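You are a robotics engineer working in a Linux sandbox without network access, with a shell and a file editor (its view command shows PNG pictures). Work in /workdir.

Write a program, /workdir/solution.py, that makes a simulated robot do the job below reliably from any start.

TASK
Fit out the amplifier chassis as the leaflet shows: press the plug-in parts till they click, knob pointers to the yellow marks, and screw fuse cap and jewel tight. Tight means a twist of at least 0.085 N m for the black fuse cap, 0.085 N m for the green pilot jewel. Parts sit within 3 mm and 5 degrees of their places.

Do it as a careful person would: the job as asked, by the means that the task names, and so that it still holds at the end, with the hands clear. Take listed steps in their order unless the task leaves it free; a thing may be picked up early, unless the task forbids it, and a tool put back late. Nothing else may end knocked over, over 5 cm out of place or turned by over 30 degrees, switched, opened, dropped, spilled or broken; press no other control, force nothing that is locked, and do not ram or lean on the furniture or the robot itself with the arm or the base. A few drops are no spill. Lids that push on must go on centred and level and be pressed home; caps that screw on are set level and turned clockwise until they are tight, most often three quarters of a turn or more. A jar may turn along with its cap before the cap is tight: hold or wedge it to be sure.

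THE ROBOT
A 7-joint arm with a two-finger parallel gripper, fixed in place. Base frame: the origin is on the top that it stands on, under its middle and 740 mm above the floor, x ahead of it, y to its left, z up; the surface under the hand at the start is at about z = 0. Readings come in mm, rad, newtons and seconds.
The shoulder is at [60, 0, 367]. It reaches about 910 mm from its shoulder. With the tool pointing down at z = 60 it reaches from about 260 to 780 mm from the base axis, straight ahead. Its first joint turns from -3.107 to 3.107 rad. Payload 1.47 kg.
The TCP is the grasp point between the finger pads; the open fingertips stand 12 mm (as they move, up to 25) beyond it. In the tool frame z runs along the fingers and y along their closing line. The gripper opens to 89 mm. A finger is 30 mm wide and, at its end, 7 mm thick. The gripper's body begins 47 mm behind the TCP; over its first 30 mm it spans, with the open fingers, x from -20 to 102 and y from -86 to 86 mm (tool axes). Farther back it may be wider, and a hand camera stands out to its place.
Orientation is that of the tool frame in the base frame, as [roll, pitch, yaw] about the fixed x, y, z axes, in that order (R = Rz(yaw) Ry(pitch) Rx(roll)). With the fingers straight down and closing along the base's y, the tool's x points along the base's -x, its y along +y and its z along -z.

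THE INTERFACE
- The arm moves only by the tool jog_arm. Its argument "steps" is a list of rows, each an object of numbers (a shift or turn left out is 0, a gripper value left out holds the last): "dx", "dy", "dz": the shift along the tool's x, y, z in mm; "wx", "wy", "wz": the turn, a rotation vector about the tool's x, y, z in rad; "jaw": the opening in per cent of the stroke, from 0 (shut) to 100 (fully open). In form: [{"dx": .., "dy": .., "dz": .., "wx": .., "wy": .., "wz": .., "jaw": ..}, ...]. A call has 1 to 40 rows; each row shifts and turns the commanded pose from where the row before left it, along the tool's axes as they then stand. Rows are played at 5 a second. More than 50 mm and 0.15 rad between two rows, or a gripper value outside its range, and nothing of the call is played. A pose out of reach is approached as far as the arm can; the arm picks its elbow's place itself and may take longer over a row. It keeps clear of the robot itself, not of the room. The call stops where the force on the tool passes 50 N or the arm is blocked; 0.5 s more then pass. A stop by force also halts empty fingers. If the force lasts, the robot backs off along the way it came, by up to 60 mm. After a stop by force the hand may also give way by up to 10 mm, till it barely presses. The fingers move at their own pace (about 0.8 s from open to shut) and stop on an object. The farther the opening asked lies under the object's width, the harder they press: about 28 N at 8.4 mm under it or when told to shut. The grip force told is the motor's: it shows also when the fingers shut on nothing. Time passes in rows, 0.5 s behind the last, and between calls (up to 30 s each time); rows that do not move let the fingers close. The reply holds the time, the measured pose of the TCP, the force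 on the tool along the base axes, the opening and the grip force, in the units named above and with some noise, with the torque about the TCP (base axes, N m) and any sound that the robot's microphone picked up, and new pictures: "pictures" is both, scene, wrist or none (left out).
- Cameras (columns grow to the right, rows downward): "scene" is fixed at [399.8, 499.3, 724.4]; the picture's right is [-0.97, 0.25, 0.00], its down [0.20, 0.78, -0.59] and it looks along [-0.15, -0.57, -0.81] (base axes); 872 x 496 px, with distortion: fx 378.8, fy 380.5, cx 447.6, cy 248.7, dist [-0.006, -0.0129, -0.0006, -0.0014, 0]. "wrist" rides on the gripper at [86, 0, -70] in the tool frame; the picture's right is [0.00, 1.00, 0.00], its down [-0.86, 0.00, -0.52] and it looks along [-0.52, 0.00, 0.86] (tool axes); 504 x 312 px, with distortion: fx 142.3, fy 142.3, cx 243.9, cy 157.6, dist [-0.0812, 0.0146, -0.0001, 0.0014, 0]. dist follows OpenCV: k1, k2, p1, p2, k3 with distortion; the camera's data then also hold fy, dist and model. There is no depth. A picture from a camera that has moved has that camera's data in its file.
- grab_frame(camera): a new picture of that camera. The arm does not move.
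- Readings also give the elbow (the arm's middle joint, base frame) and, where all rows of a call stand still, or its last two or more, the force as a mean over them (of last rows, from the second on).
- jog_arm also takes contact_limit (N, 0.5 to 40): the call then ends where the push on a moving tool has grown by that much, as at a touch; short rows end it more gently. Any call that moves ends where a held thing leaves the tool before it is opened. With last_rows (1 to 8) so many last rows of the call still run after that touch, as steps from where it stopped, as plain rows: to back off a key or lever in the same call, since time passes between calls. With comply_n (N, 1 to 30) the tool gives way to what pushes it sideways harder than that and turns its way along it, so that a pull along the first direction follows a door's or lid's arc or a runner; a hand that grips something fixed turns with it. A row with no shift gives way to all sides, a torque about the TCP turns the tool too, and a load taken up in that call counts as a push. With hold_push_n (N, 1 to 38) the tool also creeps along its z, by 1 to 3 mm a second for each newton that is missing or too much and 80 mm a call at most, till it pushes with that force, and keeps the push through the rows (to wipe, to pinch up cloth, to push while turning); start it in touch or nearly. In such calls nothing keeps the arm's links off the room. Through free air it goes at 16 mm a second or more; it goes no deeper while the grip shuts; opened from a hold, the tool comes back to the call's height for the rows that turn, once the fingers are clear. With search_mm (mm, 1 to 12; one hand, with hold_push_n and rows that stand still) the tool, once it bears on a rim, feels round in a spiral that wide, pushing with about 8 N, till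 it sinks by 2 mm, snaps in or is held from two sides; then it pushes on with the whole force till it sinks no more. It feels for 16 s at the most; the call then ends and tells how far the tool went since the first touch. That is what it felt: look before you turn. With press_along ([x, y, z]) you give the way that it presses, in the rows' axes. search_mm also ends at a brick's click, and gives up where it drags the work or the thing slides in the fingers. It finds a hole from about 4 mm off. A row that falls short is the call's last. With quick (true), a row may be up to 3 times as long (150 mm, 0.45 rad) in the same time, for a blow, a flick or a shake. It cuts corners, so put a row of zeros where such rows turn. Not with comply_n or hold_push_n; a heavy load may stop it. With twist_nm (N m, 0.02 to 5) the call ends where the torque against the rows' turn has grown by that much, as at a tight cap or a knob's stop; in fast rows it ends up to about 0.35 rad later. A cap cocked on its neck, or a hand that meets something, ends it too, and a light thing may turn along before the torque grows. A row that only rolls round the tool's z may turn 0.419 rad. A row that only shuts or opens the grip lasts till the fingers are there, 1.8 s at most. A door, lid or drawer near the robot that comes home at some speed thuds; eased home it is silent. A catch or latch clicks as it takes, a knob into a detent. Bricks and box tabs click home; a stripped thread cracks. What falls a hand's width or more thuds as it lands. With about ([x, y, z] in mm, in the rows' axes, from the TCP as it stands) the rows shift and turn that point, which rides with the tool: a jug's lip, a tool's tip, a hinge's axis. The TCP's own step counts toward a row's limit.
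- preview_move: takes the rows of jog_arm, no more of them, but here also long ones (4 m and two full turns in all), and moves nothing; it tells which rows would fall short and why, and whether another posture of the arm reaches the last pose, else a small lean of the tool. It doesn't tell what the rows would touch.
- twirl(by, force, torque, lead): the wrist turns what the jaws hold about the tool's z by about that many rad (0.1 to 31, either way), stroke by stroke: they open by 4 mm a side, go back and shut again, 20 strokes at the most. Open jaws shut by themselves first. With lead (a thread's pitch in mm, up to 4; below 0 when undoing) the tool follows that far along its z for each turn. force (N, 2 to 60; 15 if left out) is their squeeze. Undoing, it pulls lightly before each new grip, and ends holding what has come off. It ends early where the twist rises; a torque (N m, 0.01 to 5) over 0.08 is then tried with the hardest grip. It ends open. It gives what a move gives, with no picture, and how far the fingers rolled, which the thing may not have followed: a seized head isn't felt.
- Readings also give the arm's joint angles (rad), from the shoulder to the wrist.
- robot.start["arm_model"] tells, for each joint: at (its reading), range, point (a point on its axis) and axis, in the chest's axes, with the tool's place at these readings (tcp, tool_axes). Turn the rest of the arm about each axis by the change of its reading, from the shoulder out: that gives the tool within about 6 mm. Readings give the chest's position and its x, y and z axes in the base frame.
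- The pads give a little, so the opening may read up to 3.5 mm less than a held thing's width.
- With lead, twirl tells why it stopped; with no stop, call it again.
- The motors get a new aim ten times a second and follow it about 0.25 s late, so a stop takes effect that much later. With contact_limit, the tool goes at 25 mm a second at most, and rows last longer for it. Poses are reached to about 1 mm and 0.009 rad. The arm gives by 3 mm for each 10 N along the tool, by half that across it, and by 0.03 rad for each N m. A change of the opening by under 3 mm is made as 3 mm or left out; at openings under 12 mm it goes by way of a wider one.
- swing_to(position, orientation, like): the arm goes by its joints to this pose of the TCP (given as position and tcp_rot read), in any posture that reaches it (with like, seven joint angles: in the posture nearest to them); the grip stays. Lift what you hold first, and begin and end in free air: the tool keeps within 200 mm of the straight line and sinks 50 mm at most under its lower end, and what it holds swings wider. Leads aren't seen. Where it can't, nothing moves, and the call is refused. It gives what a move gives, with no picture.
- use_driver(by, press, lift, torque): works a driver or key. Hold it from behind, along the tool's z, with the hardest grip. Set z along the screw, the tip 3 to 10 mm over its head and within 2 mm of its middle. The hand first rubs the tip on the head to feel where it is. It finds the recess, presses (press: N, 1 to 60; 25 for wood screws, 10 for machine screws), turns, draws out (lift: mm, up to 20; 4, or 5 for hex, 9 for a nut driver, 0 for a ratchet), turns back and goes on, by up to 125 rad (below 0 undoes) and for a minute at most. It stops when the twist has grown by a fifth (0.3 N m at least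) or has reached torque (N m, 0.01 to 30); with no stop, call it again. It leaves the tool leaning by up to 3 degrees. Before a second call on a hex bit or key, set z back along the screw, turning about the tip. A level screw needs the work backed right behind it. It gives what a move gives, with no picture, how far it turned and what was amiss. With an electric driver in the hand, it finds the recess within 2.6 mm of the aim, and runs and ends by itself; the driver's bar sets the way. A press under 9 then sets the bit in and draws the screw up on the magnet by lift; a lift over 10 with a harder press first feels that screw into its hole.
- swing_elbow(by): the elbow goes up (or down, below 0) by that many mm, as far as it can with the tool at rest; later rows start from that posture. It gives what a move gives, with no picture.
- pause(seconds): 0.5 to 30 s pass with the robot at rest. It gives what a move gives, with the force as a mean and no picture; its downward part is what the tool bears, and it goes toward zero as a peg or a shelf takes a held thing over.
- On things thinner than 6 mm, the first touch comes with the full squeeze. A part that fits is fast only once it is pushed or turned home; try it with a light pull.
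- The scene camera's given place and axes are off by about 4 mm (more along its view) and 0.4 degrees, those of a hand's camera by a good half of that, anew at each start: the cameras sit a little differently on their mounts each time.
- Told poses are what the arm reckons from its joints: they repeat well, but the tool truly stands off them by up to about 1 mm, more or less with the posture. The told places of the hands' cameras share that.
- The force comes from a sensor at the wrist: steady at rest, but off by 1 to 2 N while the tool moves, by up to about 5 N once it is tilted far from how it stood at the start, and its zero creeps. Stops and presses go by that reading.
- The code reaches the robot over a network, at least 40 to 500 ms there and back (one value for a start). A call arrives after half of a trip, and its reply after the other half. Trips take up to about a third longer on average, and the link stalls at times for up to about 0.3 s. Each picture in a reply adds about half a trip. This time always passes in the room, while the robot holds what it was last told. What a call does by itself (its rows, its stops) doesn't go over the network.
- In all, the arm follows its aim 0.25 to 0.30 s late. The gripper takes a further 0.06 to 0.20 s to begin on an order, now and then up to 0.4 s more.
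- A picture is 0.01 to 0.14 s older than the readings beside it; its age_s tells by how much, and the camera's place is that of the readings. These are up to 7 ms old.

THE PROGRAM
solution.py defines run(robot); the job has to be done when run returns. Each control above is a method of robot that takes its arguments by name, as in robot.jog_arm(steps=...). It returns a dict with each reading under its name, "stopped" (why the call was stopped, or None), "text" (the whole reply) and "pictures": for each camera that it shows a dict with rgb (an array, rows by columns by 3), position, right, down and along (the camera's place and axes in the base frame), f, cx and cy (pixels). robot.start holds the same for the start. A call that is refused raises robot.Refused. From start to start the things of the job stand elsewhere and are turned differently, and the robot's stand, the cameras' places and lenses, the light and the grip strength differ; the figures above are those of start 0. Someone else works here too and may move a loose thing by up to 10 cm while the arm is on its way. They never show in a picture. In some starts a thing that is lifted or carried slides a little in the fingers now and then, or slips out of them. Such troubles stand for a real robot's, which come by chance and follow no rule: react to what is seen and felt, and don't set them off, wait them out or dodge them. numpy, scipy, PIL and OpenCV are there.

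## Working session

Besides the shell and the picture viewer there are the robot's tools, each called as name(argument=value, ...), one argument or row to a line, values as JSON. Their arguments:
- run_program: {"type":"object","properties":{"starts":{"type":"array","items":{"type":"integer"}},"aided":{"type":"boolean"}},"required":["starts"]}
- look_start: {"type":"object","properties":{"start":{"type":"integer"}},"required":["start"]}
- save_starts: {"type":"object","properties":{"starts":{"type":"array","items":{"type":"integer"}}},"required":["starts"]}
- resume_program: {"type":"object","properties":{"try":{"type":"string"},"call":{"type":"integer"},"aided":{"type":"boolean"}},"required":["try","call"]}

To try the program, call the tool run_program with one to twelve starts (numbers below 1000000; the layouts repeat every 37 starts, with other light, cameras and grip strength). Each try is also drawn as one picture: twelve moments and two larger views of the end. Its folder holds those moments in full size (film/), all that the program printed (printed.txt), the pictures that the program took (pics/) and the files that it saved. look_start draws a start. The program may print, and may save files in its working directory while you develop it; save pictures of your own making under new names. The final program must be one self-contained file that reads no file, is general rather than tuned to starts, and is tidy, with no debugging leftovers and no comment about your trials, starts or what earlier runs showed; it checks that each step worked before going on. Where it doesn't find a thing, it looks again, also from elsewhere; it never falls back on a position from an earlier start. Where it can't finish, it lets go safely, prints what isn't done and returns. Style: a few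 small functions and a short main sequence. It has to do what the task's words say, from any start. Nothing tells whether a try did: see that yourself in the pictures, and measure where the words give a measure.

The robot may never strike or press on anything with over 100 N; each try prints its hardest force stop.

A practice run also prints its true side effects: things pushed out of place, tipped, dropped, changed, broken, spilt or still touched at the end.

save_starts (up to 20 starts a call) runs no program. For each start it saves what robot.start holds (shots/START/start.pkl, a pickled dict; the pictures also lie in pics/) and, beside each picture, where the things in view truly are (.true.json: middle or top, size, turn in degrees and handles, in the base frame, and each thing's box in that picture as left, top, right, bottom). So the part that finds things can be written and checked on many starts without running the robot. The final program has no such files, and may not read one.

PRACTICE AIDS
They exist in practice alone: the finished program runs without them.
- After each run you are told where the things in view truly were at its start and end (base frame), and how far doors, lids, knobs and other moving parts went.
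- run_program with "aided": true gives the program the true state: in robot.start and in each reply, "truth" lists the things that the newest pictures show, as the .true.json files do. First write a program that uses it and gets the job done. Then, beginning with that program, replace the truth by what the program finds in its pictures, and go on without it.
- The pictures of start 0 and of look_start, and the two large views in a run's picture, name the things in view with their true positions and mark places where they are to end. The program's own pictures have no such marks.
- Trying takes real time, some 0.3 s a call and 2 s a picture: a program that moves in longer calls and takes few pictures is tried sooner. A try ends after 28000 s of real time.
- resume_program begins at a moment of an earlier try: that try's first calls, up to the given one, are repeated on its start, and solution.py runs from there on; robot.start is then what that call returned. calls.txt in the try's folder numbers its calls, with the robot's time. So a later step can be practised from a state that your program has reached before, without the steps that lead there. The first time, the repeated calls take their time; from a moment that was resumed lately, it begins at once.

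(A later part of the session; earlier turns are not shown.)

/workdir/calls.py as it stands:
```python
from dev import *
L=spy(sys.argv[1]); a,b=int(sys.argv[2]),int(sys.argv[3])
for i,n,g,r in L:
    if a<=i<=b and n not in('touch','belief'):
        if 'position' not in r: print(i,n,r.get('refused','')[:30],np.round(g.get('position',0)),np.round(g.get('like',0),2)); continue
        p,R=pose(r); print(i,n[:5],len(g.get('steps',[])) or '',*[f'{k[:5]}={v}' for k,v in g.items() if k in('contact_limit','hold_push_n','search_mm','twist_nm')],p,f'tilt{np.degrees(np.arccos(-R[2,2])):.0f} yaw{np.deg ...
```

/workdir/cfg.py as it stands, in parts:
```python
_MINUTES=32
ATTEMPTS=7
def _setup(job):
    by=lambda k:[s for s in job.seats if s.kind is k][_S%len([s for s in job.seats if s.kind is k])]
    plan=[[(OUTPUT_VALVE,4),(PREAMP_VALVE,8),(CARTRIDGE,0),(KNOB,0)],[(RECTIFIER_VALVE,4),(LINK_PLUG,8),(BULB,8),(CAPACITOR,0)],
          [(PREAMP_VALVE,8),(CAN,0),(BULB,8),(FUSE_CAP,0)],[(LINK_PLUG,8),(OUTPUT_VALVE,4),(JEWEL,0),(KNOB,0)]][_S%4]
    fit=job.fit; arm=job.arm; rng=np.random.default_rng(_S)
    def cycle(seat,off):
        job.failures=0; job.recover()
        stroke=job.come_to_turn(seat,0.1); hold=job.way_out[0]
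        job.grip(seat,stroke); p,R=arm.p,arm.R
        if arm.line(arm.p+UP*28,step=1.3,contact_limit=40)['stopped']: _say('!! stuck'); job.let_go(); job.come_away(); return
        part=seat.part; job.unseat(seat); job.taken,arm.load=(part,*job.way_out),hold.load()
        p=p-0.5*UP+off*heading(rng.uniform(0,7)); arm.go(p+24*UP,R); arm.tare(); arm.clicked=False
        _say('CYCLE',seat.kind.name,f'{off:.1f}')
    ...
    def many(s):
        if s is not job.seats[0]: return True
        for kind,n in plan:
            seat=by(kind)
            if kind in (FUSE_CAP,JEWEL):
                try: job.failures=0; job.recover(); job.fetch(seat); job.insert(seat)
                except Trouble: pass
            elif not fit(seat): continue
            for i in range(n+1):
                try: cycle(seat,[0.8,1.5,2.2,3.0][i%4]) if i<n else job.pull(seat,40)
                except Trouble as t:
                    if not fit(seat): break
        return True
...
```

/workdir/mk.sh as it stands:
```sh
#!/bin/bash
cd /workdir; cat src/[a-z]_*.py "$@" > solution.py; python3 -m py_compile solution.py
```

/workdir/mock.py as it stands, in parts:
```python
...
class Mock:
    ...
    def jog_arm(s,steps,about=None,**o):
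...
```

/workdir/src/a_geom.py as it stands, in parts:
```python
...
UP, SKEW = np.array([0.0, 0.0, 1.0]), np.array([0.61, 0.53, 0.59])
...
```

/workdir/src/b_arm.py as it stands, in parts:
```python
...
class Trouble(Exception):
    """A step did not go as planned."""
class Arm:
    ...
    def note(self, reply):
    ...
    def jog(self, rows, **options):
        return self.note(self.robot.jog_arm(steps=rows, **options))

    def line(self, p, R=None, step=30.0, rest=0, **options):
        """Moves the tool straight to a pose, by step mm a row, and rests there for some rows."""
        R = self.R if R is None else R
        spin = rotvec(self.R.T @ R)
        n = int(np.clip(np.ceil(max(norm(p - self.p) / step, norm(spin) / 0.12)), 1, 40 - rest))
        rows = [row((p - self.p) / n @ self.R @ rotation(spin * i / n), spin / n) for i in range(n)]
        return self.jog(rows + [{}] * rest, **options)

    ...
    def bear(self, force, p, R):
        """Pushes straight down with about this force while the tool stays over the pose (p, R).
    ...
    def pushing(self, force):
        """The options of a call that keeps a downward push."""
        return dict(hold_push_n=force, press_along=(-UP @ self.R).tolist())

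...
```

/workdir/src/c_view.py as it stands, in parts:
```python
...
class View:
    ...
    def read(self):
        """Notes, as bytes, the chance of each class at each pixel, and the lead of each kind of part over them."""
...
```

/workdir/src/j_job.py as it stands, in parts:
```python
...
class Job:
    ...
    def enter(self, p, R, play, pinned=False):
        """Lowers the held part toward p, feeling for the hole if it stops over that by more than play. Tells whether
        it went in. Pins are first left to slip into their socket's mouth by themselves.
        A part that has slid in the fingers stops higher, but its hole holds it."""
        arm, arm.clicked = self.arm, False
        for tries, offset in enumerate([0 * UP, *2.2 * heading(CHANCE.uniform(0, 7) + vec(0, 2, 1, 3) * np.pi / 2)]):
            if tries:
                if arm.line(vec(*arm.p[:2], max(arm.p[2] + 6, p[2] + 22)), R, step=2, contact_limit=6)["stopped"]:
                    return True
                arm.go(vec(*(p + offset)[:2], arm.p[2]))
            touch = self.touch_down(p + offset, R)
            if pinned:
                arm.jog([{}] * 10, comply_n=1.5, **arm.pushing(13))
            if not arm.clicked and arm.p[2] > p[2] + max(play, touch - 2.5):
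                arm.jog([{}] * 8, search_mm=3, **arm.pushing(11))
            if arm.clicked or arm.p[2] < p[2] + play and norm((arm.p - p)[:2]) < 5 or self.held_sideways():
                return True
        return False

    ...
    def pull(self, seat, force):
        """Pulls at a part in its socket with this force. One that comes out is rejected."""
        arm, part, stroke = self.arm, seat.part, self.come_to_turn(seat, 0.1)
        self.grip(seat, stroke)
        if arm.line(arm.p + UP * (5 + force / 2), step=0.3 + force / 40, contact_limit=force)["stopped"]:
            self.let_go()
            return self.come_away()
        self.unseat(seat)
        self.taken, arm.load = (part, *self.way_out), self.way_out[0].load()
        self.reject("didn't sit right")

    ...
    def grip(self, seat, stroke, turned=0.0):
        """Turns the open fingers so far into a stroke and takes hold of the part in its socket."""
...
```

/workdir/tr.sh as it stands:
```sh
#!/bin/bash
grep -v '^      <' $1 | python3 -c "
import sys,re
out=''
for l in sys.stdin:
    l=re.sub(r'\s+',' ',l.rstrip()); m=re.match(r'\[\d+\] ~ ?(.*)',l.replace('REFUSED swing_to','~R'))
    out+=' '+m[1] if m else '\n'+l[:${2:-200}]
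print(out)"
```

```bash
cd /workdir; tail -30 runs/040_start211/trace.txt | cut -c1-200; for r in runs/040_start20[89] runs/040_start210; do ./tr.sh $r/trace.txt 130 | grep -v "examine\|## pop" | sed 's/sh[0-9.]* stroke[0-9.]* tilt[0-9]*//g; s/ R//g' | cut -c1-270; done
```

```text
[107] !! CRASH Traceback (most recent call last):
  File "solution.py", line 2184, in run
    try: _run(_Spy(robot))
         ~~~~^^^^^^^^^^^^^
  File "solution.py", line 1767, in run
    left = list(itertools.dropwhile(job.fit, job.seats))
  File "<string>", line 31, in many
  File "<string>", line 17, in cycle
  File "solution.py", line 1570, in bear_down
    arm.bear(min(arm.force[2] + 7, most), p, R)
    ~~~~~~~~^^^^^^^^^^^^^^^^^^^^^^^^^^^^^^^^^^^
  File "solution.py", line 2170, in _b
    r=_bear(self,force,p,R); d=self.p-p
  File "solution.py", line 306, in bear
    return self.jog([row(aim[:3] @ self.R, aim[3:] @ self.R), {}, {}])
           ~~~~~~~~^^^^^^^^^^^^^^^^^^^^^^^^^^^^^^^^^^^^^^^^^^^^^^^^^^^
  File "solution.py", line 280, in jog
    return self.note(self.robot.jog_arm(steps=rows, **options))
                     ~~~~~~~~~~~~~~~~~~^^^^^^^^^^^^^^^^^^^^^^^
  File "solution.py", line 2127, in call
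    try: r=getattr(s._r,name)(**a)
           ~~~~~~~~~~~~~~~~~~^^^^^
           ~~~~~~~~~~~~^^
Refused: row 1 steps farther than a row can; nothing moved

[107] end 4 min, cpu 25 s, rss 219 MB

[0] fit [output valve (-68, 65)]
[48] survey [268.884, 179.774, 4.708] [3.0, 333.0, 55.0] 20
[55] take <output valve [ 382.4 -132.2 52.5] up s0.72 v0.0> (lean -0 w31.4 o44 s0.0 h55 r0.9) [ 382.4 -132.2 85.6] tilt0 insert sh1.4 T9.4 comply [ 0.3 -0.4 -5.8] -0.8/20 snap -4.4/17 press T-0.8 -0.8/4 
[94] CYCLE output valve 0.8 T10.1 comply [ 0.3 0.8 -5.2] -0.9/20 snap -4.8/18(d1.6)ESULT 1 1 0.1 
[112] CYCLE output valve 1.5 T10.8 comply [ 0.6 0.4 -6. ] -1.0/18 snap -4.6/17ESULT 1 1 0.2 
[130] CYCLE output valve 2.2 T10.7 comply [ 0.5 1. -6. ] -0.7/18 snap -4.5/17(d1.7)ESULT 1 1 0.2 
[148] CYCLE output valve 3.0 T10.1 comply [ 1.5 1.1 -5.6] snap -3.9/12ESULT 1 1 0.6 pull 
[166] put <output valve [ 436.8 -320.9 46.5] up s1.00 v0.0> (lean -0 w31.4 o44 s0.0 h55 r0.6) [ 436.8 -320.9 79.6] tilt0 T-0.3
[172] !! pull the output valve didn't sit right
[172] fit [output valve (-68, 65)]
[179] take <output valve [ 435.6 -320.3 46.5] up s0.76 v0.0> (lean -0 w31.4 o44 s0.0 h55 r0.9) [ 435.6 -320.3 79.6] tilt0 insert sh1.2 T11.3 comply [ 0.6 0.2 -7. ] snap -4.0/12(d1.6) press T-0.8 -0.8/4
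[207] fit [preamp valve (-100, -2)]
[214] take <preamp valve [318.2 433.4 40.5] up s0.77 v0.0> (lean -0 w21.0 o33 s0.0 h24 r0.7) [318.2 433.4 60. ] tilt0 retreat insert sh0.7 T8.8 comply [ 0.1 0. -4.8] snap -3.1/11 press T-0.1 -0.2/3 
[254] CYCLE preamp valve 0.8 T8.5 comply [-0.8 -0.1 -5.1] snap -3.2/11ESULT 1 1 0.2 
[271] CYCLE preamp valve 1.5 T8.0 comply [-0.4 0.3 -4.7] snap -2.8/11ESULT 1 1 0.5 
[288] CYCLE preamp valve 2.2 T6.2 comply [-1.5 -0.4 -3.4] snap -2.5/12ESULT 1 1 0.3 
[305] CYCLE preamp valve 3.0 T7.0 comply [-1.3 -0.7 -4.2] snap -2.7/13ESULT 1 1 0.1 
[322] CYCLE preamp valve 0.8 T7.2 comply [ 0. 0.2 -4.1] snap -3.0/12ESULT 1 1 0.1 
[339] CYCLE preamp valve 1.5 T8.1 comply [-0.3 -0.2 -8. ] snapESULT 1 1 0.1 
[355] CYCLE preamp valve 2.2 T7.6 comply [ 0. 1.6 -4.3] snap -3.0/10ESULT 1 1 0.3 
[372] CYCLE preamp valve 3.0 T7.4 comply [ 1.1 1.1 -0.3] search 3 [-2.7 -2.5 -3.6] -0.1/10 -0.8/14 snap -3.5/14ESULT 1 1 0.2 pull 
[393] put <preamp valve [ 436.8 -320.9 29.5] up s1.00 v0.0> (lean -0 w21.0 o33 s0.0 h24 r0.4) [ 436.8 -320.9 49. ] tilt0 T-1.0
[399] !! pull the preamp valve didn't sit right
[399] fit [preamp valve (-100, -2)]
[405] take <preamp valve [ 436.9 -320.8 29.5] up s0.65 v0.0> (lean -0 w21.0 o33 s0.0 h24 r0.7) [ 436.9 -320.8 49. ] tilt0 insert sh1.6 T7.5 comply [ 0.2 -0.3 -6. ] snap press T0.4 0.3/4
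[432] fit [fuse (152, -70)]
[441] take <fuse [196.3 -73.7 21. ] up s0.44 v0.0> (lean -7 w6.4 o18 s0.0 h24 r1.9) [199. -72.4 53. ] tilt7 insert sh0.0 T18.7 search 3 [ 0. -0.6 -16.8] press T1.0 0.4/4 0.4/12 0.5/13 0.4/17 pull 
[484] put <fuse [ 436.8 -320.9 16. ] up s1.00 v0.0> (lean -7 w6.4 o18 s0.0 h24 r1.1) [ 433.8 -320.9 48. ] tilt7 T1.6
[490] !! pull the fuse didn't sit right
[490] fit [fuse (152, -70)]
[498] take <fuse [ 435.9 -321.2 16. ] up s0.57 v0.0> (lean -7 w6.4 o18 s0.0 h24 r1.9) [ 434.2 -323.7 48. ] tilt7 insert sh0.0 T8.1 search 3 [ 0.3 -1.6 0. ] press T0.5 0.5/5 0.1/11 0.1/12 0.0/17
[532] fit [knob (-155, -70)]
[540] take <knob [171.7 526.1 27.5] up s0.70 v0.0> (lean -0 w22.5 o40 s0.0 h6 r1.1) [171.7 526.1 49. ] tilt0
[547] !! take the fingers didn't get the knob
[568] take <knob [233.8 488.8 27.5] up s0.66 v0.0> (lean -0 w22.5 o40 s0.0 h6 r1.1) [233.8 488.8 49. ] tilt0 insert ptr102.4 sh1.0 T6.8 align  ptr99.6 F5 ptr-3.8 ptr1.8 press T1.3 1.2/4 1.0/10 0.6/16 snap -0.4/22 pull 
[624] put <knob [ 79.7 380.6 9.5] up s1.00 v0.0> (lean -0 w22.5 o40 s0.0 h6 r0.5) [ 79.7 380.6 31. ] tilt0 T0.4
[630] !! pull the knob didn't sit right
[630] fit [knob (-155, -70)]
[636] take <knob [257. 546.8 27.5] up s0.67 v0.0> (lean -0 w22.5 o40 s0.0 h6 r1.1) [257. 546.8 49. ] tilt0 insert ptr-34.9 sh0.0 T13.8 search 3 [ 0.7 -0.3 -11. ] align  ptr-51.9 F1 ptr-0.0 ptr0.5 press T1.3 1.2/4 1.0/9 0.8/16 0.6/25 snap -0.3/28
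[684] end 19 min, cpu 99 s, rss 219 MB

[0] fit [rectifier valve (64, 65)]
[55] survey [261.964, 126.454, 4.645] [-20.0, 295.0, 55.0] 20
[62] take <rectifier valve [ 331.7 -237.9 55.5] up s0.77 v0.0> (lean -0 w37.3 o49 s0.0 h54 r1.1) [ 331.7 -237.9 84.1] tilt0 insert sh0.0 T9.1 comply [ 1.5 0. -4.9] -0.9/18 snap -4.7/13 press T-0.2 -0.3/4 
[102] CYCLE rectifier valve 0.8 T9.7 comply [ 0.8 0.2 -4.6] -0.9/18 snap -4.7/14ESULT 1 1 0.4 
[120] CYCLE rectifier valve 1.5 T10.4 comply [ 1.3 0.3 -5.6] -0.6/20 snap -4.3/17ESULT 1 1 0.5 
[138] CYCLE rectifier valve 2.2 T10.7 comply [ 0.7 -0.1 -6.4] -0.5/18 snap -3.4/17ESULT 1 1 0.9 
[156] CYCLE rectifier valve 3.0 T11.7 comply [0.3 0.3 0.1] search 3 [-2.2 -1. -7.6] 0.0/9 -0.4/14(d1.7) -3.5/13(d1.9) snap -3.5/22ESULT 1 1 0.7 pull 
[178] put <rectifier valve [ 397.8 -383.9 49.5] up s1.00 v0.0> (lean -0 w37.3 o49 s0.0 h54 r0.8) [ 397.8 -383.9 78.1] tilt0 T0.8
[184] !! pull the rectifier valve didn't sit right
[184] fit [rectifier valve (64, 65)]
[191] take <rectifier valve [ 398.6 -385.9 49.5] up s0.80 v0.0> (lean -0 w37.3 o49 s0.0 h54 r1.1) [ 398.6 -385.9 78.1] tilt0 insert sh0.4 T9.9 comply [-0.8 0.1 -0.2] search 3 [-1.3 0. -6.4] -0.2/7 -0.3/13 snap -4.1/11(d2.1) press T0.6 0.6/3
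[227] fit [link plug (152, -10)]
[234] take <link plug [ 206.7 -124.4 23.5] up s0.74 v0.0> (lean -0 w24.0 o36 s0.0 h13 r1.4) [ 206.7 -124.4 48.9] tilt0 insert sh0.0 T7.3 comply [-0.3 0.3 -3.3] -1.4/21 snap -3.6/16 press T0.9 0.8/5 
[275] CYCLE link plug 0.8 T6.5 comply [-0.4 -0.2 -2.9] -0.4/19 snap -3.5/16ESULT 1 1 0.1 
[295] CYCLE link plug 1.5 T5.5 comply [ 0.1 -0.1 -1.8] -2.5/16 snap -3.4/16ESULT 1 1 0.3 
[314] CYCLE link plug 2.2 T6.3 comply [-1. 1.6 -2.8] -0.9/22 snap -2.8/16ESULT 1 1 0.7 
[334] CYCLE link plug 3.0 T6.5 comply [-0.2 0.4 -0.4] search 3 [-0.9 3.1 -2.7] 0.0/11 -0.9/18 -2.8/16 snap -4.1/20ESULT 1 1 -0.8 
[357] CYCLE link plug 0.8 T8.0 comply [ 0.1 0.5 -3.8] -2.4/16 snap -3.8/16ESULT 1 1 0.4 
[377] CYCLE link plug 1.5 T7.7 comply [ 0.2 -0.6 -3.5] -2.2/16 snap -3.6/18ESULT 1 1 0.6 
[397] CYCLE link plug 2.2
[398] ## stopped in row 14: the force on the tool passed its limit at 50 N (the readings are from a [241.1 -24.2 95.6] T6.5 comply [ 0.2 -0.1 -2. ] -0.5/19 snap -3.3/16ESULT 1 1 1.2 
[417] CYCLE link plug 3.0 T6.9 comply [-0.1 0.1 -0.1] search 3 [-3.6 -0.7 -3.7] 0.0/11 -0.2/21 snap -2.2/15ESULT 1 1 0.9 pull 
[439] put <link plug [ 397.8 -383.9 12.5] up s1.00 v0.0> (lean -0 w24.0 o36 s0.0 h11 r0.5) [ 397.8 -383.9 35.9] tilt0 T2.4
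[452] !! pull the link plug didn't sit right
[452] fit [link plug (152, -10)]
[504] survey [262.048, 126.221, 4.647] [-24.0, 298.0, 55.0] 19
[512] take <link plug [ 397.5 -384.3 12.5] up s0.75 v0.0> (lean -0 w24.0 o36 s0.0 h11 r1.3) [ 397.5 -384.3 35.9] tilt0 insert sh0.4 T7.4 comply [ 0.3 0.1 -3.6] -0.5/19 snap -3.1/18 press T1.0 1.0/5
[548] fit [pilot bulb (85, -70)]
[553] take <pilot bulb [ 146.8 -181.6 18. ] up s0.35 v0.0> (lean -7 w10.7 o23 s0.0 h16 r3.3) [ 145.8 -184.5 46.7] tilt7 insert sh0.5 T9.8 comply [-0.2 0.4 -9. ] snap press T0.7 0.6/4 
[599] CYCLE pilot bulb 0.8 T1.7 comply [ 0. -0.1 -0.2] -0.1/20 snap -2.2/22ESULT 1 1 -0.7 
[618] CYCLE pilot bulb 1.5 T9.6 comply [ 0. -0.2 -8.1] -0.1/20 snap -1.4/24ESULT 1 1 0.1 
[637] CYCLE pilot bulb 2.2 T11.5 comply [ 0. -0.1 0. ] search 3 [-1.6 -0.3 -9.8] -0.1/8 -0.2/13 snap -0.9/22ESULT 1 1 0.5 
[658] CYCLE pilot bulb 3.0 T11.1 comply [ 2.1 -0.3 -10.5] snapESULT 1 1 0.6 
[674] CYCLE pilot bulb 0.8 T1.6 comply [ 0.2 0.2 -0.2] -0.1/19 snap -1.3/24ESULT 1 1 0.1 
[693] CYCLE pilot bulb 1.5 T11.5 comply [ -1. -1.4 -11.1] snapESULT 1 1 0.4 
[709] CYCLE pilot bulb 2.2 T10.6 comply [-1. -0.3 -9.2] -0.2/20 snap -1.1/25ESULT 1 1 0.3 
[728] CYCLE pilot bulb 3.0 T11.5 comply [ 0.4 0.2 -0.3] search 3 [ 2.1 1.1 -9.8] -0.1/9 -0.2/17 snap -1.3/22ESULT 1 1 0.3 pull 
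[750] put <pilot bulb [ 399. -383.8 12. ] up s1.00 v0.0> (lean -7 w10.7 o23 s0.0 h14 r1.4) [ 399. -386.9 38.7] tilt7 T1.7
[763] !! pull the pilot bulb didn't sit right
[763] fit [pilot bulb (85, -70)]
[769] take <pilot bulb [ 399.5 -386.8 12. ] up s0.75 v0.0> (lean -7 w10.7 o23 s0.0 h14 r2.8) [ 398.5 -389.7 38.7] tilt7 insert sh0.3 T2.1 comply [ 0.4 0.1 -0.2] -0.2/21 snap -0.9/23 press T0.8 0.7/3
[806] fit [capacitor (87, -4)]
[813] take <capacitor [ 252. -177.2 49. ] up s0.80 v0.0> (lean -0 w30.0 o42 s0.0 h38 r0.9) [ 252. -177.2 80.7] tilt0 insert sh0.0 T12.7 search 3 [1.8 0.1 0. ] -0.3/9 -0.4/13 press T0.7 0.6/4 0.6/12 0.5/16 pull 
[857] ## stopped in row 4: the held thing left the tool; the commanded pose is now the measured one [252.1 39.7 234.9]
[857] !! pull the arm stopped in row 4: the held thing left the tool; the commanded pose is now the measured one
[857] fit [capacitor (87, -4)]
[911] survey [262.031, 126.396, 4.647] [-22.0, 291.0, 55.0] 17
[920] take <capacitor [283.1 69.9 75.9] [0.7, 0.64, -0.31] s0.45 v0.0> (lean -105 w30.0 o42 s7.5 h6 r0.9) [264.9 53.3 101.3] tilt3 retreat
[931] put <capacitor [ 398.9 -383.7 15. ] [-1.0, 0.0, 0.0] s1.00 v0.0> (lean -105 w30.0 o42 s7.5 h6 r0.9) [ 428.7 -383.7 36.7] til T-0.4
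[949] take <capacitor [ 399.3 -385.8 15. ] [-1.0, -0.01, 0.0] s0.68 v0.0> (lean 54 w30.0 o42 s-2.5 h26 r0.6) [ 389.8 -385.8 32.5] 
[959] put <capacitor [ 398.9 -383.7 31. ] up s1.00 v0.0> (lean 54 w30.0 o42 s-2.5 h26 r0.6) [ 383.7 -392.4 40.5] tilt54
[962] !! LIMIT
[962] end 32 min, cpu 196 s, rss 223 MB

[0] fit [preamp valve (-155, -2)]
[56] survey [307.701, 166.874, 4.738] [-1.0, 306.0, 55.0] 20
[63] take <preamp valve [317.9 433.9 40.5] up s0.74 v0.0> (lean -0 w21.0 o33 s0.0 h24 r0.7) [317.9 433.9 60. ] tilt0 retreat insert sh0.4 T8.3 comply [ 0.2 -0.1 -4.7] snap -3.0/13 press T0.8 0.8/4 
[103] CYCLE preamp valve 0.8 T7.9 comply [-0.4 0.2 -4.7] snap -3.0/12ESULT 1 1 0.2 
[120] CYCLE preamp valve 1.5 T8.0 comply [-0.1 2.1 -4.5] snap -3.2/12ESULT 1 1 0.3 
[137] CYCLE preamp valve 2.2 T7.0 comply [ 1. -0.7 -3.6] snap -2.9/12ESULT 1 1 0.5 
[154] CYCLE preamp valve 3.0 T7.3 comply [ 0.7 1.9 -3.8] snap -3.4/12ESULT 1 1 0.1 
[171] CYCLE preamp valve 0.8 T7.8 comply [ 0. 0.3 -4.3] snap -3.3/10ESULT 1 1 0.2 
[188] CYCLE preamp valve 1.5 T8.0 comply [ 0. 0.7 -4.6] snap -2.9/12ESULT 1 1 0.5 
[205] CYCLE preamp valve 2.2 T7.3 comply [ 0.1 -0.4 -3.9] snap -3.3/11ESULT 1 1 0.1 
[222] CYCLE preamp valve 3.0 T7.5 comply [ 0.1 0.3 -4.3] snap -3.0/10ESULT 1 1 0.2 pull 
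[240] put <preamp valve [ 429.8 -310.2 29.5] up s1.00 v0.0> (lean -0 w21.0 o33 s0.0 h24 r0.4) [ 429.8 -310.2 49. ] tilt0 T-0.7
[246] !! pull the preamp valve didn't sit right
[246] fit [preamp valve (-155, -2)]
[253] take <preamp valve [317.5 490.7 40.5] up s0.83 v0.0> (lean -0 w21.0 o33 s0.0 h24 r0.7) [317.5 490.7 60. ] tilt0 retreat insert sh0.5 T8.3 comply [-0.4 -0.3 -4.5] snap -3.2/11 press T0.9 0.8/4
[283] fit [screening can (-155, -2)]
[289] take <screening can [382.2 432.7 50. ] up s0.72 v0.0> (lean -0 w28.8 o41 s0.0 h40 r1.4) [382.2 432.7 82.7] tilt0 insert sh0.5 T6.7 search 3 [ 0.4 -1.3 -5.8] press T2.2 2.1/4 1.9/11 1.8/16 1.6/23 1.4/30 snap 0.6/34 pull 
[334] put <screening can [113.7 322. 32. ] up s1.00 v0.0> (lean -0 w28.8 o41 s0.0 h40 r0.6) [113.7 322. 64.7] tilt0 T-0.5
[340] !! pull the screening can didn't sit right
[340] fit [screening can (-155, -2)]
[346] take <screening can [381.7 490.5 50. ] up s0.61 v0.0> (lean -0 w28.8 o41 s0.0 h40 r1.4) [381.7 490.5 82.7] tilt0 insert sh0.1 T2.0 -0.2/7 press T2.3 2.2/3 1.8/9 1.6/16 1.5/22 snap 0.5/28
[379] fit [pilot bulb (85, -70)]
[387] take <pilot bulb [ 196.8 -129.4 18. ] up s0.38 v0.0> (lean -0 w10.7 o23 s0.0 h16 r3.2) [ 196.8 -129.4 46.9] tilt0 insert sh0.6 T9.8 comply [ 0.6 -0.2 -7.9] 0.0/17 -0.4/26 press T2.2 1.9/3 1.6/10 1.4/16 1.5/24 1.3/30 snap 0.3/34 
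[435] CYCLE pilot bulb 0.8 T10.0 comply [-0.2 0.4 -8.4] -0.1/18 -0.2/24ESULT 0 1 1.4 press T1.9 1.7/3 1.8/10 1.6/17 1.5/24 snap 0.4/27 
[465] CYCLE pilot bulb 1.5 T9.8 comply [ 0.2 0.3 -8.4] -0.1/22 -0.2/25ESULT 0 1 1.2 press T2.0 2.1/3 1.8/10 1.6/16 1.4/23 0.9/27 0.5/34 snap 0.2/39 
[497] CYCLE pilot bulb 2.2 T10.8 comply [ 1.5 -1. -9.3] -0.2/21 -0.3/24ESULT 0 1 1.2 press T2.1 2.0/3 1.7/10 1.5/17 1.4/23 1.2/30 snap 0.4/33 
[528] CYCLE pilot bulb 3.0 T11.4 comply [-0.1 0.1 0. ] search 3 [-3.3 0. -9.9] -0.1/8 -0.2/14 -0.3/21 -1.2/26ESULT 0 1 0.3 press T2.0 1.8/3 1.6/10 1.4/17 1.4/20 1.2/30 snap 0.3/32 
[562] CYCLE pilot bulb 0.8 T1.6 comply [ 0.3 -0.1 -0.2] -0.1/20 -0.2/25ESULT 0 1 1.2 press T2.0 1.8/3 1.6/9 1.4/17 1.3/24 1.1/30 snap 0.4/33 
[593] CYCLE pilot bulb 1.5 T10.2 comply [-0.4 -0.4 -8.5] 0.0/18 -0.2/25ESULT 0 1 1.5 press T2.2 1.8/3 1.6/10 1.4/16 1.3/23 snap 0.3/27 
[623] CYCLE pilot bulb 2.2 T11.3 comply [ 0.1 -0.1 0. ] search 3 [-1.3 2.3 -9.8] 0.0/8 -0.1/15 -0.2/21 -0.7/25ESULT 0 1 0.9 press T2.0 1.8/3 1.6/10 1.4/17 1.3/24 1.1/30 snap 0.2/33 
[657] CYCLE pilot bulb 3.0 T11.3 comply [ 0.1 0. -0.1] search 3 [ -3. -0.9 -10. ] -0.1/7 -0.2/14 -0.2/20 -0.8/26ESULT 0 1 0.5 press T2.1 1.9/4 1.7/10 1.6/16 1.5/23 1.3/30 snap 0.1/34 pull 
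[692] put <pilot bulb [ 130.3 -337.8 12. ] up s1.00 v0.0> (lean -0 w10.7 o23 s0.0 h14 r1.4) [ 130.3 -337.8 38.9] tilt0 T0.5
[698] !! pull the pilot bulb didn't sit right
[698] fit [pilot bulb (85, -70)]
[705] take <pilot bulb [ 129.1 -338.9 12. ] up s0.72 v0.0> (lean -0 w10.7 o23 s0.0 h14 r2.5) [ 129.1 -338.9 38.9] tilt0 insert sh0.4 T1.2 comply [ 0.2 0.1 -0.1] -0.1/24 press T2.1 1.8/4 1.5/12 1.4/18 1.3/27 snap 0.3/34
[750] take <fuse cap [ 402.5 -173. 28.3] [-0.15, 0.99, 0.0] s0.48 v0.0> (lean -90 w20.6 o33 s5.0 h14 r1.2) [ 402.5 -173. 48.3] til
[759] put <fuse cap [ 350.3 -332.2 10.3] [-1.0, 0.0, 0.0] s1.00 v0.0> (lean -90 w20.6 o33 s5.0 h14 r1.2) [ 350.3 -332.2 30.3] tilt T-0.7
[771] take <fuse cap [ 350.5 -331.7 10.3] [-1.0, 0.01, 0.0] s0.73 v0.0> (lean 47 w20.6 o33 s2.5 h14 r1.7) [ 333.5 -331.6 31.1] til
[781] put <fuse cap [ 350.3 -332.2 14. ] up s1.00 v0.0> (lean 47 w20.6 o33 s2.5 h14 r1.7) [ 339.9 -350.2 31. ] tilt47 T0.2
[797] take <fuse cap [ 350.1 -331.2 14. ] up s0.75 v0.0> (lean -0 w20.6 o33 s0.0 h12 r1.4) [ 350.1 -331.2 37. ] tilt0 insert sh0.6 T8.8 search 3 [-1.2 -0.3 -4.7] pull 
[833] ## stopped in row 6: the held thing left the tool; the commanded pose is now the measured one [236.9 14.2 130.8]
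[833] !! pull the arm stopped in row 6: the held thing left the tool; the commanded pose is now the measured one
[833] fit [fuse cap (152, -70)]
[885] survey [300.552, 170.621, 4.697] [-12.0, 300.0, 55.0] 17
[974] end 29 min, cpu 122 s, rss 225 MB
```

```bash
cd /workdir && export OMP_NUM_THREADS=1 OPENBLAS_NUM_THREADS=1; ./tr.sh runs/040_start211/trace.txt 150 | head -6 | cut -c1-400; python3 calls.py 040_211 66 107 | cut -c1-150
```

```text
[0] fit [link plug (152, -10)]
[49] survey [269.948, 180.844, 4.709] [2.0, 337.0, 55.0] 20
[57] examine <link plug [258.4 -72.7 23.5] up s0.73 v0.0>
[57] take <link plug [258.4 -72.7 23.5] up s0.73 v0.0> (lean -0 w24.0 o36 s0.0 h13 r1.4) [258.4 -72.7 48.9] tilt0 insert sh0.0 T5.6 comply [-0.6 -0.8 -2.6] -0.7/16 snap -3.8/14 press T0.4 0.2/3 sh0.0 stroke0.10 tilt0
[98] ## pop
66 jog_a 1 [257.8 -73.4  49.9] tilt0 yaw-124 F [-0.2, 0.4, 0.2] op 23.5  
67 jog_a 8 [258.1 -73.8  90.2] tilt0 yaw-124 F [0.3, 0.7, -0.5] op 23.5  
68 jog_a 6 [258.6 -72.9 235.6] tilt0 yaw-124 F [0.1, 0.0, -0.2] op 23.5  
69 swing  [260.5  28.9 235.3] tilt0 yaw-45 F [0.0, 0.6, -0.4] op 23.5   [ 1.57 -0.71 -1.    2.67  2.44 -1.03 -1.26] 
70 jog_a 5 [259.9  27.2 133.5] tilt0 yaw-45 F [0.0, 0.3, 0.1] op 23.5  
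71 grab_frame  0 0
72 jog_a 2 [259.3  28.9 133.7] tilt0 yaw-45 F [0.4, 0.4, -0.1] op 23.5  
73 jog_a 31 conta=2.5 [259.4  29.   97.5] tilt0 yaw-45 F [0.1, 0.5, -0.4] op 23.5 stopped in row 26: the force on the tool changed by as much  
74 jog_a 10 hold_=13 [258.8  28.2  94.9] tilt1 yaw-45 F [-0.7, -0.7, 12.8] op 23.5  
75 jog_a 3 [258.5  28.1  94.2] tilt0 yaw-45 F [1.0, -0.6, 15.7] op 23.5  
76 jog_a 3 [257.9  28.1  91.1] tilt0 yaw-45 F [-0.5, 1.5, 14.4] op 23.5  snap
77 jog_a 3 [257.9  28.   91.1] tilt0 yaw-45 F [0.7, 1.5, -5.3] op 23.5  
78 jog_a 3 [257.9  28.1  91.1] tilt0 yaw-45 F [0.2, 0.8, -0.1] op 23.5  
79 jog_a 1 [257.3  28.3  91.2] tilt0 yaw-45 F [0.1, 0.3, -0.1] op 36.5  
80 jog_a 9 [257.8  28.1 132.9] tilt0 yaw-45 F [0.2, 0.4, -0.2] op 36.5  
81 jog_a 5 [260.2  27.7 235.1] tilt0 yaw-45 F [-0.1, 0.8, 0.0] op 36.5  
82 jog_a 1 [260.1  27.6 235. ] tilt0 yaw-45 F [0.0, 0.6, -0.2] op 0.0  
83 swing  [259.5  29.3 235.1] tilt0 yaw-60 F [-0.1, 0.6, -0.2] op 0.0   [ 1.58 -0.73 -1.01  2.67  2.43 -1.04 -0.97] 
84 jog_a 5 [259.9  28.4 144.1] tilt0 yaw-60 F [-0.1, 0.4, -0.1] op 0.0  
85 jog_a 31 conta=2.5 [259.9  28.4 102.7] tilt0 yaw-60 F [0.4, 0.9, -0.4] op 0.0 stopped in row 30: the force on the tool changed by as much  
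86 jog_a 3 [259.6  28.4 102.5] tilt0 yaw-60 F [1.2, -0.2, 2.9] op 0.0  
87 jog_a 3 [259.7  28.4 102.6] tilt0 yaw-60 F [0.2, 0.8, 0.0] op 0.0  
88 jog_a 8 [260.   28.3 144.6] tilt0 yaw-60 F [-0.1, 0.6, -0.2] op 0.0  
89 jog_a 5 [259.5  28.9 235.3] tilt0 yaw-60 F [-0.1, 0.6, -0.3] op 0.0  
90 jog_a 1 [259.5  28.9 235.1] tilt0 yaw-60 F [-0.3, 0.6, -0.1] op 35.9  
91 swing  [259.5  28.9 235.1] tilt0 yaw-60 F [0.0, 0.5, -0.2] op 35.9   [ 1.58 -0.72 -1.01  2.67  2.43 -1.04 -0.98] 
92 jog_a 5 [259.7  28.6 131.3] tilt0 yaw-60 F [0.1, 0.2, 0.2] op 35.9  
93 grab_frame  0 0
94 jog_a 2 [259.5  28.8 130.7] tilt0 yaw-60 F [0.2, 0.8, -0.4] op 35.9  
95 jog_a 11 conta=5 [259.3  29.1  89. ] tilt0 yaw-60 F [0.3, 0.5, 0.0] op 35.9  
96 jog_a 2 [259.4  29.1  89.1] tilt0 yaw-60 F [0.2, 0.6, 0.0] op 35.9  
97 jog_a 1 [257.9  28.2  89.2] tilt0 yaw-60 F [-2.4, -1.0, 0.9] op 23.5  
98 jog_a 22 conta=40 [259.5  29.  117.1] tilt0 yaw-60 F [0.0, 0.6, -0.4] op 23.5  pop
99 jog_a 2 [257.5  27.8 112.7] tilt0 yaw-60 F [0.2, 0.3, -0.4] op 23.5  
100 jog_a 19 conta=2.5 [257.4  28.6  97.3] tilt0 yaw-60 F [2.6, 1.5, 0.3] op 23.5 stopped in row 13: the force on the tool changed by as much  
101 jog_a 10 hold_=13 [267.1  28.3  91.5] tilt16 yaw-61 F [9.7, 0.3, 10.5] op 23.5  
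102 jog_a 3 [267.2  28.3  91.5] tilt17 yaw-61 F [-1.5, 1.8, 0.7] op 23.5  
103 jog_a 2 [267.4  28.3  94.2] tilt17 yaw-61 F [-1.7, 3.1, -0.6] op 23.5  
104 jog_a 7 conta=3.5 [267.2  28.4  94.6] tilt16 yaw-61 F [0.6, 2.2, -0.1] op 23.5 stopped in row 6: the force on the tool changed by as much a 
105 jog_a 8 conta=3.5 [267.5  28.5  94.1] tilt17 yaw-61 F [0.0, 1.0, 0.0] op 23.5 stopped in row 7: the force on the tool changed by as much a 
106 jog_a 2 [267.7  28.4  93.7] tilt17 yaw-61 F [0.0, 0.5, 4.2] op 23.5  
107 jog_arm row 1 steps farther than a row 0 0
```

```bash
cd /workdir && python3 - <<'EOF'
s=open('src/b_arm.py').read()
s=s.replace('''        return self.note(self.robot.jog_arm(steps=rows, **options))
''','''        try:
            return self.note(self.robot.jog_arm(steps=rows, **options))
        except self.robot.Refused as refusal:
            raise Trouble(f"a move was refused ({refusal})")
''')
open('src/b_arm.py','w').write(s)
s=open('src/j_job.py').read()
s=s.replace('''            if pinned:
                arm.jog([{}] * 10, comply_n=1.5, **arm.pushing(13))
''','''            for force in (5, 8, 11, 14) * pinned:
                if not arm.clicked:
                    arm.bear(force, arm.p, R)
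''')
s=s.replace('''        self.grip(seat, stroke)
        if arm.line(arm.p + UP * (5 + force / 2)''','''        self.grip(seat, stroke)
        self.scene.stale |= force > 20
        if arm.line(arm.p + UP * (5 + force / 2)''')
open('src/j_job.py','w').write(s)
s=open('cfg_pin.py').read()
a=s.index('    plan=');b=s.index('    fit=job.fit')
s=s[:a]+"    plan=[[(LINK_PLUG,16),(PREAMP_VALVE,4),(BULB,4)],[(LINK_PLUG,16),(OUTPUT_VALVE,4),(RECTIFIER_VALVE,4)]][_S%2]\n"+s[b:]
s=s.replace("for i in range(n+1)","for i in range(n)").replace("_MINUTES=32","_MINUTES=22")
open('cfg_pin.py','w').write(s)
EOF
cp cfg_pin.py cfg.py && ./mk.sh spy.py
```

```text
(no output)
```

run_program(
  starts=[211,197,202,198],
)

```text
start 211: the program ran to its end; ended at 1037 s after 493 calls; force stops 0; side effects: none; picture: runs/041_start211/film.png
truly, at the start (base frame, mm): amplifier chassis middle [270.0, 180.0, 51.0], turned -90.0 degrees; blue filter capacitor middle [323.0, -29.0, 45.0], turned -2.0 degrees; blue filter capacitor middle [400.0, -255.0, 31.0], turned 167.0 degrees; white cartridge fuse middle [197.0, -73.0, 21.0], turned -90.0 degrees; black-based output valve middle [382.0, -73.0, 53.0], turned -90.0 degrees; black-based output valve middle [382.0, -130.0, 53.0], turned -90.0 degrees; brown-based rectifier valve middle [264.0, -255.0, 18.0], turned 92.0 degrees; preamp valve middle [431.0, 554.0, 11.0], turned -88.0 degrees; screening can middle [471.0, 443.0, 14.0], turned 111.0 degrees; preamp valve middle [318.0, 490.0, 41.0], turned -90.0 degrees; screening can middle [382.0, 490.0, 50.0], turned -90.0 degrees; preamp valve middle [318.0, 433.0, 41.0], turned -90.0 degrees; screening can middle [382.0, 433.0, 50.0], turned -90.0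 degrees; cream pointer knob middle [257.0, 547.0, 28.0], turned -55.0 degrees; cream pointer knob middle [167.0, 387.0, 12.0], turned 147.0 degrees; cream pointer knob middle [129.0, 613.0, 10.0], turned 178.0 degrees
truly, at the end (base frame, mm): amplifier chassis middle [270.0, 180.0, 51.0], turned -90.0 degrees; blue filter capacitor middle [323.0, -29.0, 45.0], turned -2.0 degrees; blue filter capacitor middle [400.0, -255.0, 31.0], turned 167.0 degrees; white cartridge fuse middle [197.0, -74.0, 21.0], turned -90.0 degrees; black-based output valve middle [335.0, 182.0, 100.0], turned 3.0 degrees; black-based output valve middle [382.0, -131.0, 53.0], turned -90.0 degrees; brown-based rectifier valve middle [264.0, -255.0, 18.0], turned 92.0 degrees; preamp valve middle [431.0, 554.0, 11.0], turned -88.0 degrees; screening can middle [471.0, 443.0, 14.0], turned 111.0 degrees; preamp valve middle [318.0, 490.0, 41.0], turned -90.0 degrees; screening can middle [382.0, 490.0, 50.0], turned -90.0 degrees; preamp valve middle [318.0, 433.0, 41.0], turned -90.0 degrees; screening can middle [382.0, 433.0, 50.0], turned -90.0 degrees; cream pointer knob middle [257.0, 547.0, 28.0], turned -55.0 degrees; cream pointer knob middle [167.0, 387.0, 12.0], turned 147.0 degrees; cream pointer knob middle [129.0, 613.0, 10.0], turned 178.0 degrees
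LIMIT

start 197: the program ran to its end; ended at 1268 s after 664 calls; force stops 0; side effects: none; picture: runs/041_start197/film.png
truly, at the start (base frame, mm): amplifier chassis middle [272.0, 167.0, 51.0], turned -87.0 degrees; blue filter capacitor middle [333.0, -95.0, 49.0], turned 162.0 degrees; blue filter capacitor middle [311.0, -267.0, 15.0], turned 2.0 degrees; white cartridge fuse middle [197.0, -73.0, 21.0], turned -90.0 degrees; black-based output valve middle [382.0, -73.0, 53.0], turned -90.0 degrees; black-based output valve middle [382.0, -130.0, 53.0], turned -90.0 degrees; brown-based rectifier valve middle [382.0, -187.0, 56.0], turned -90.0 degrees; preamp valve middle [465.0, 476.0, 11.0], turned -116.0 degrees; screening can middle [396.0, 621.0, 14.0], turned 37.0 degrees; preamp valve middle [318.0, 490.0, 41.0], turned -90.0 degrees; screening can middle [388.0, 460.0, 32.0], turned -138.0 degrees; preamp valve middle [318.0, 433.0, 41.0], turned -90.0 degrees; screening can middle [398.0, 366.0, 14.0], turned 86.0 degrees; cream pointer knob middle [257.0, 547.0, 28.0], turned -55.0 degrees; cream pointer knob middle [250.0, 417.0, 28.0], turned 115.0 degrees; cream pointer knob middle [152.0, 625.0, 10.0], turned -49.0 degrees
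truly, at the end (base frame, mm): amplifier chassis middle [272.0, 167.0, 51.0], turned -87.0 degrees; blue filter capacitor middle [333.0, -95.0, 49.0], turned 162.0 degrees; blue filter capacitor middle [311.0, -267.0, 15.0], turned 2.0 degrees; white cartridge fuse middle [197.0, -73.0, 21.0], turned -90.0 degrees; black-based output valve middle [382.0, -73.0, 53.0], turned -90.0 degrees; black-based output valve middle [382.0, -130.0, 53.0], turned -90.0 degrees; brown-based rectifier valve middle [382.0, -187.0, 56.0], turned -90.0 degrees; preamp valve middle [465.0, 476.0, 11.0], turned -116.0 degrees; screening can middle [396.0, 621.0, 14.0], turned 37.0 degrees; preamp valve middle [318.0, 490.0, 41.0], turned -90.0 degrees; screening can middle [388.0, 460.0, 32.0], turned -138.0 degrees; preamp valve middle [318.0, 433.0, 41.0], turned -90.0 degrees; screening can middle [398.0, 366.0, 14.0], turned 86.0 degrees; cream pointer knob middle [257.0, 547.0, 28.0], turned -55.0 degrees; cream pointer knob middle [250.0, 417.0, 28.0], turned 115.0 degrees; cream pointer knob middle [152.0, 625.0, 10.0], turned -49.0 degrees
LIMIT

start 202: the program ran to its end; ended at 1266 s after 658 calls; force stops 0; side effects: none; picture: runs/041_start202/film.png
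truly, at the start (base frame, mm): amplifier chassis middle [270.0, 180.0, 51.0], turned -90.0 degrees; blue filter capacitor middle [406.0, -17.0, 31.0], turned 89.0 degrees; blue filter capacitor middle [409.0, -180.0, 49.0], turned -132.0 degrees; white cartridge fuse middle [197.0, -73.0, 21.0], turned -90.0 degrees; black-based output valve middle [382.0, -73.0, 53.0], turned -90.0 degrees; black-based output valve middle [382.0, -130.0, 53.0], turned -90.0 degrees; brown-based rectifier valve middle [260.0, -289.0, 18.0], turned 91.0 degrees; preamp valve middle [318.0, 547.0, 41.0], turned -90.0 degrees; screening can middle [334.0, 620.0, 14.0], turned 106.0 degrees; preamp valve middle [318.0, 490.0, 41.0], turned -90.0 degrees; screening can middle [396.0, 494.0, 32.0], turned 124.0 degrees; preamp valve middle [318.0, 386.0, 10.0], turned -111.0 degrees; screening can middle [371.0, 432.0, 32.0], turned 104.0 degrees; cream pointer knob middle [257.0, 547.0, 28.0], turned -55.0 degrees; cream pointer knob middle [257.0, 433.0, 28.0], turned -110.0 degrees; cream pointer knob middle [170.0, 509.0, 28.0], turned 35.0 degrees
truly, at the end (base frame, mm): amplifier chassis middle [270.0, 180.0, 51.0], turned -90.0 degrees; blue filter capacitor middle [406.0, -17.0, 31.0], turned 89.0 degrees; blue filter capacitor middle [410.0, -180.0, 49.0], turned -132.0 degrees; white cartridge fuse middle [198.0, -73.0, 21.0], turned -90.0 degrees; black-based output valve middle [383.0, -73.0, 53.0], turned -90.0 degrees; black-based output valve middle [383.0, -130.0, 53.0], turned -90.0 degrees; brown-based rectifier valve middle [260.0, -289.0, 18.0], turned 91.0 degrees; preamp valve middle [318.0, 547.0, 41.0], turned -90.0 degrees; screening can middle [334.0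, 620.0, 14.0], turned 106.0 degrees; preamp valve middle [267.0, 280.0, 83.0], turned -56.0 degrees; screening can middle [396.0, 494.0, 32.0], turned 124.0 degrees; preamp valve middle [318.0, 386.0, 10.0], turned -111.0 degrees; screening can middle [371.0, 432.0, 32.0], turned 104.0 degrees; cream pointer knob middle [257.0, 547.0, 28.0], turned -55.0 degrees; cream pointer knob middle [257.0, 433.0, 28.0], turned -110.0 degrees; cream pointer knob middle [170.0, 509.0, 28.0], turned 35.0 degrees
LIMIT

start 198: the program ran to its end; ended at 1188 s after 677 calls; force stops 0; side effects: pilot bulb is still touched; picture: runs/041_start198/film.png
truly, at the start (base frame, mm): amplifier chassis middle [248.0, 128.0, 51.0], turned -90.0 degrees; blue filter capacitor middle [410.0, -64.0, 31.0], turned 7.0 degrees; blue filter capacitor middle [349.0, -292.0, 31.0], turned 106.0 degrees; white cartridge fuse middle [197.0, -123.0, 21.0], turned -90.0 degrees; black-based output valve middle [382.0, -123.0, 53.0], turned -90.0 degrees; black-based output valve middle [382.0, -180.0, 53.0], turned -90.0 degrees; brown-based rectifier valve middle [382.0, -237.0, 56.0], turned -90.0 degrees; preamp valve middle [320.0, 558.0, 11.0], turned 35.0 degrees; screening can middle [391.0, 597.0, 14.0], turned -68.0 degrees; preamp valve middle [318.0, 438.0, 41.0], turned -90.0 degrees; screening can middle [400.0, 435.0, 32.0], turned 145.0 degrees; preamp valve middle [319.0, 381.0, 41.0], turned -90.0 degrees; screening can middle [387.0, 361.0, 32.0], turned -100.0 degrees; cream pointer knob middle [257.0, 495.0, 28.0], turned -55.0 degrees; cream pointer knob middle [258.0, 381.0, 28.0], turned -110.0 degrees; cream pointer knob middle [123.0, 496.0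, 10.0], turned -143.0 degrees
truly, at the end (base frame, mm): amplifier chassis middle [248.0, 128.0, 51.0], turned -90.0 degrees; blue filter capacitor middle [410.0, -64.0, 31.0], turned 7.0 degrees; white cartridge fuse middle [197.0, -123.0, 21.0], turned -90.0 degrees; black-based output valve middle [382.0, -123.0, 53.0], turned -90.0 degrees; black-based output valve middle [382.0, -180.0, 53.0], turned -90.0 degrees; brown-based rectifier valve middle [382.0, -237.0, 56.0], turned -90.0 degrees; preamp valve middle [320.0, 558.0, 11.0], turned 35.0 degrees; screening can middle [391.0, 597.0, 14.0], turned -68.0 degrees; preamp valve middle [245.0, 283.0, 83.0], turned -8.0 degrees; screening can middle [400.0, 435.0, 32.0], turned 145.0 degrees; preamp valve middle [319.0, 381.0, 41.0], turned -90.0 degrees; screening can middle [387.0, 361.0, 32.0], turned -100.0 degrees; cream pointer knob middle [257.0, 495.0, 28.0], turned -55.0 degrees; cream pointer knob middle [258.0, 381.0, 28.0], turned -110.0 degrees; cream pointer knob middle [123.0, 496.0, 10.0], turned -143.0 degrees; cream pointer knob middle [124.0, 412.0, 10.0], turned 145.0 degrees
LIMIT
```

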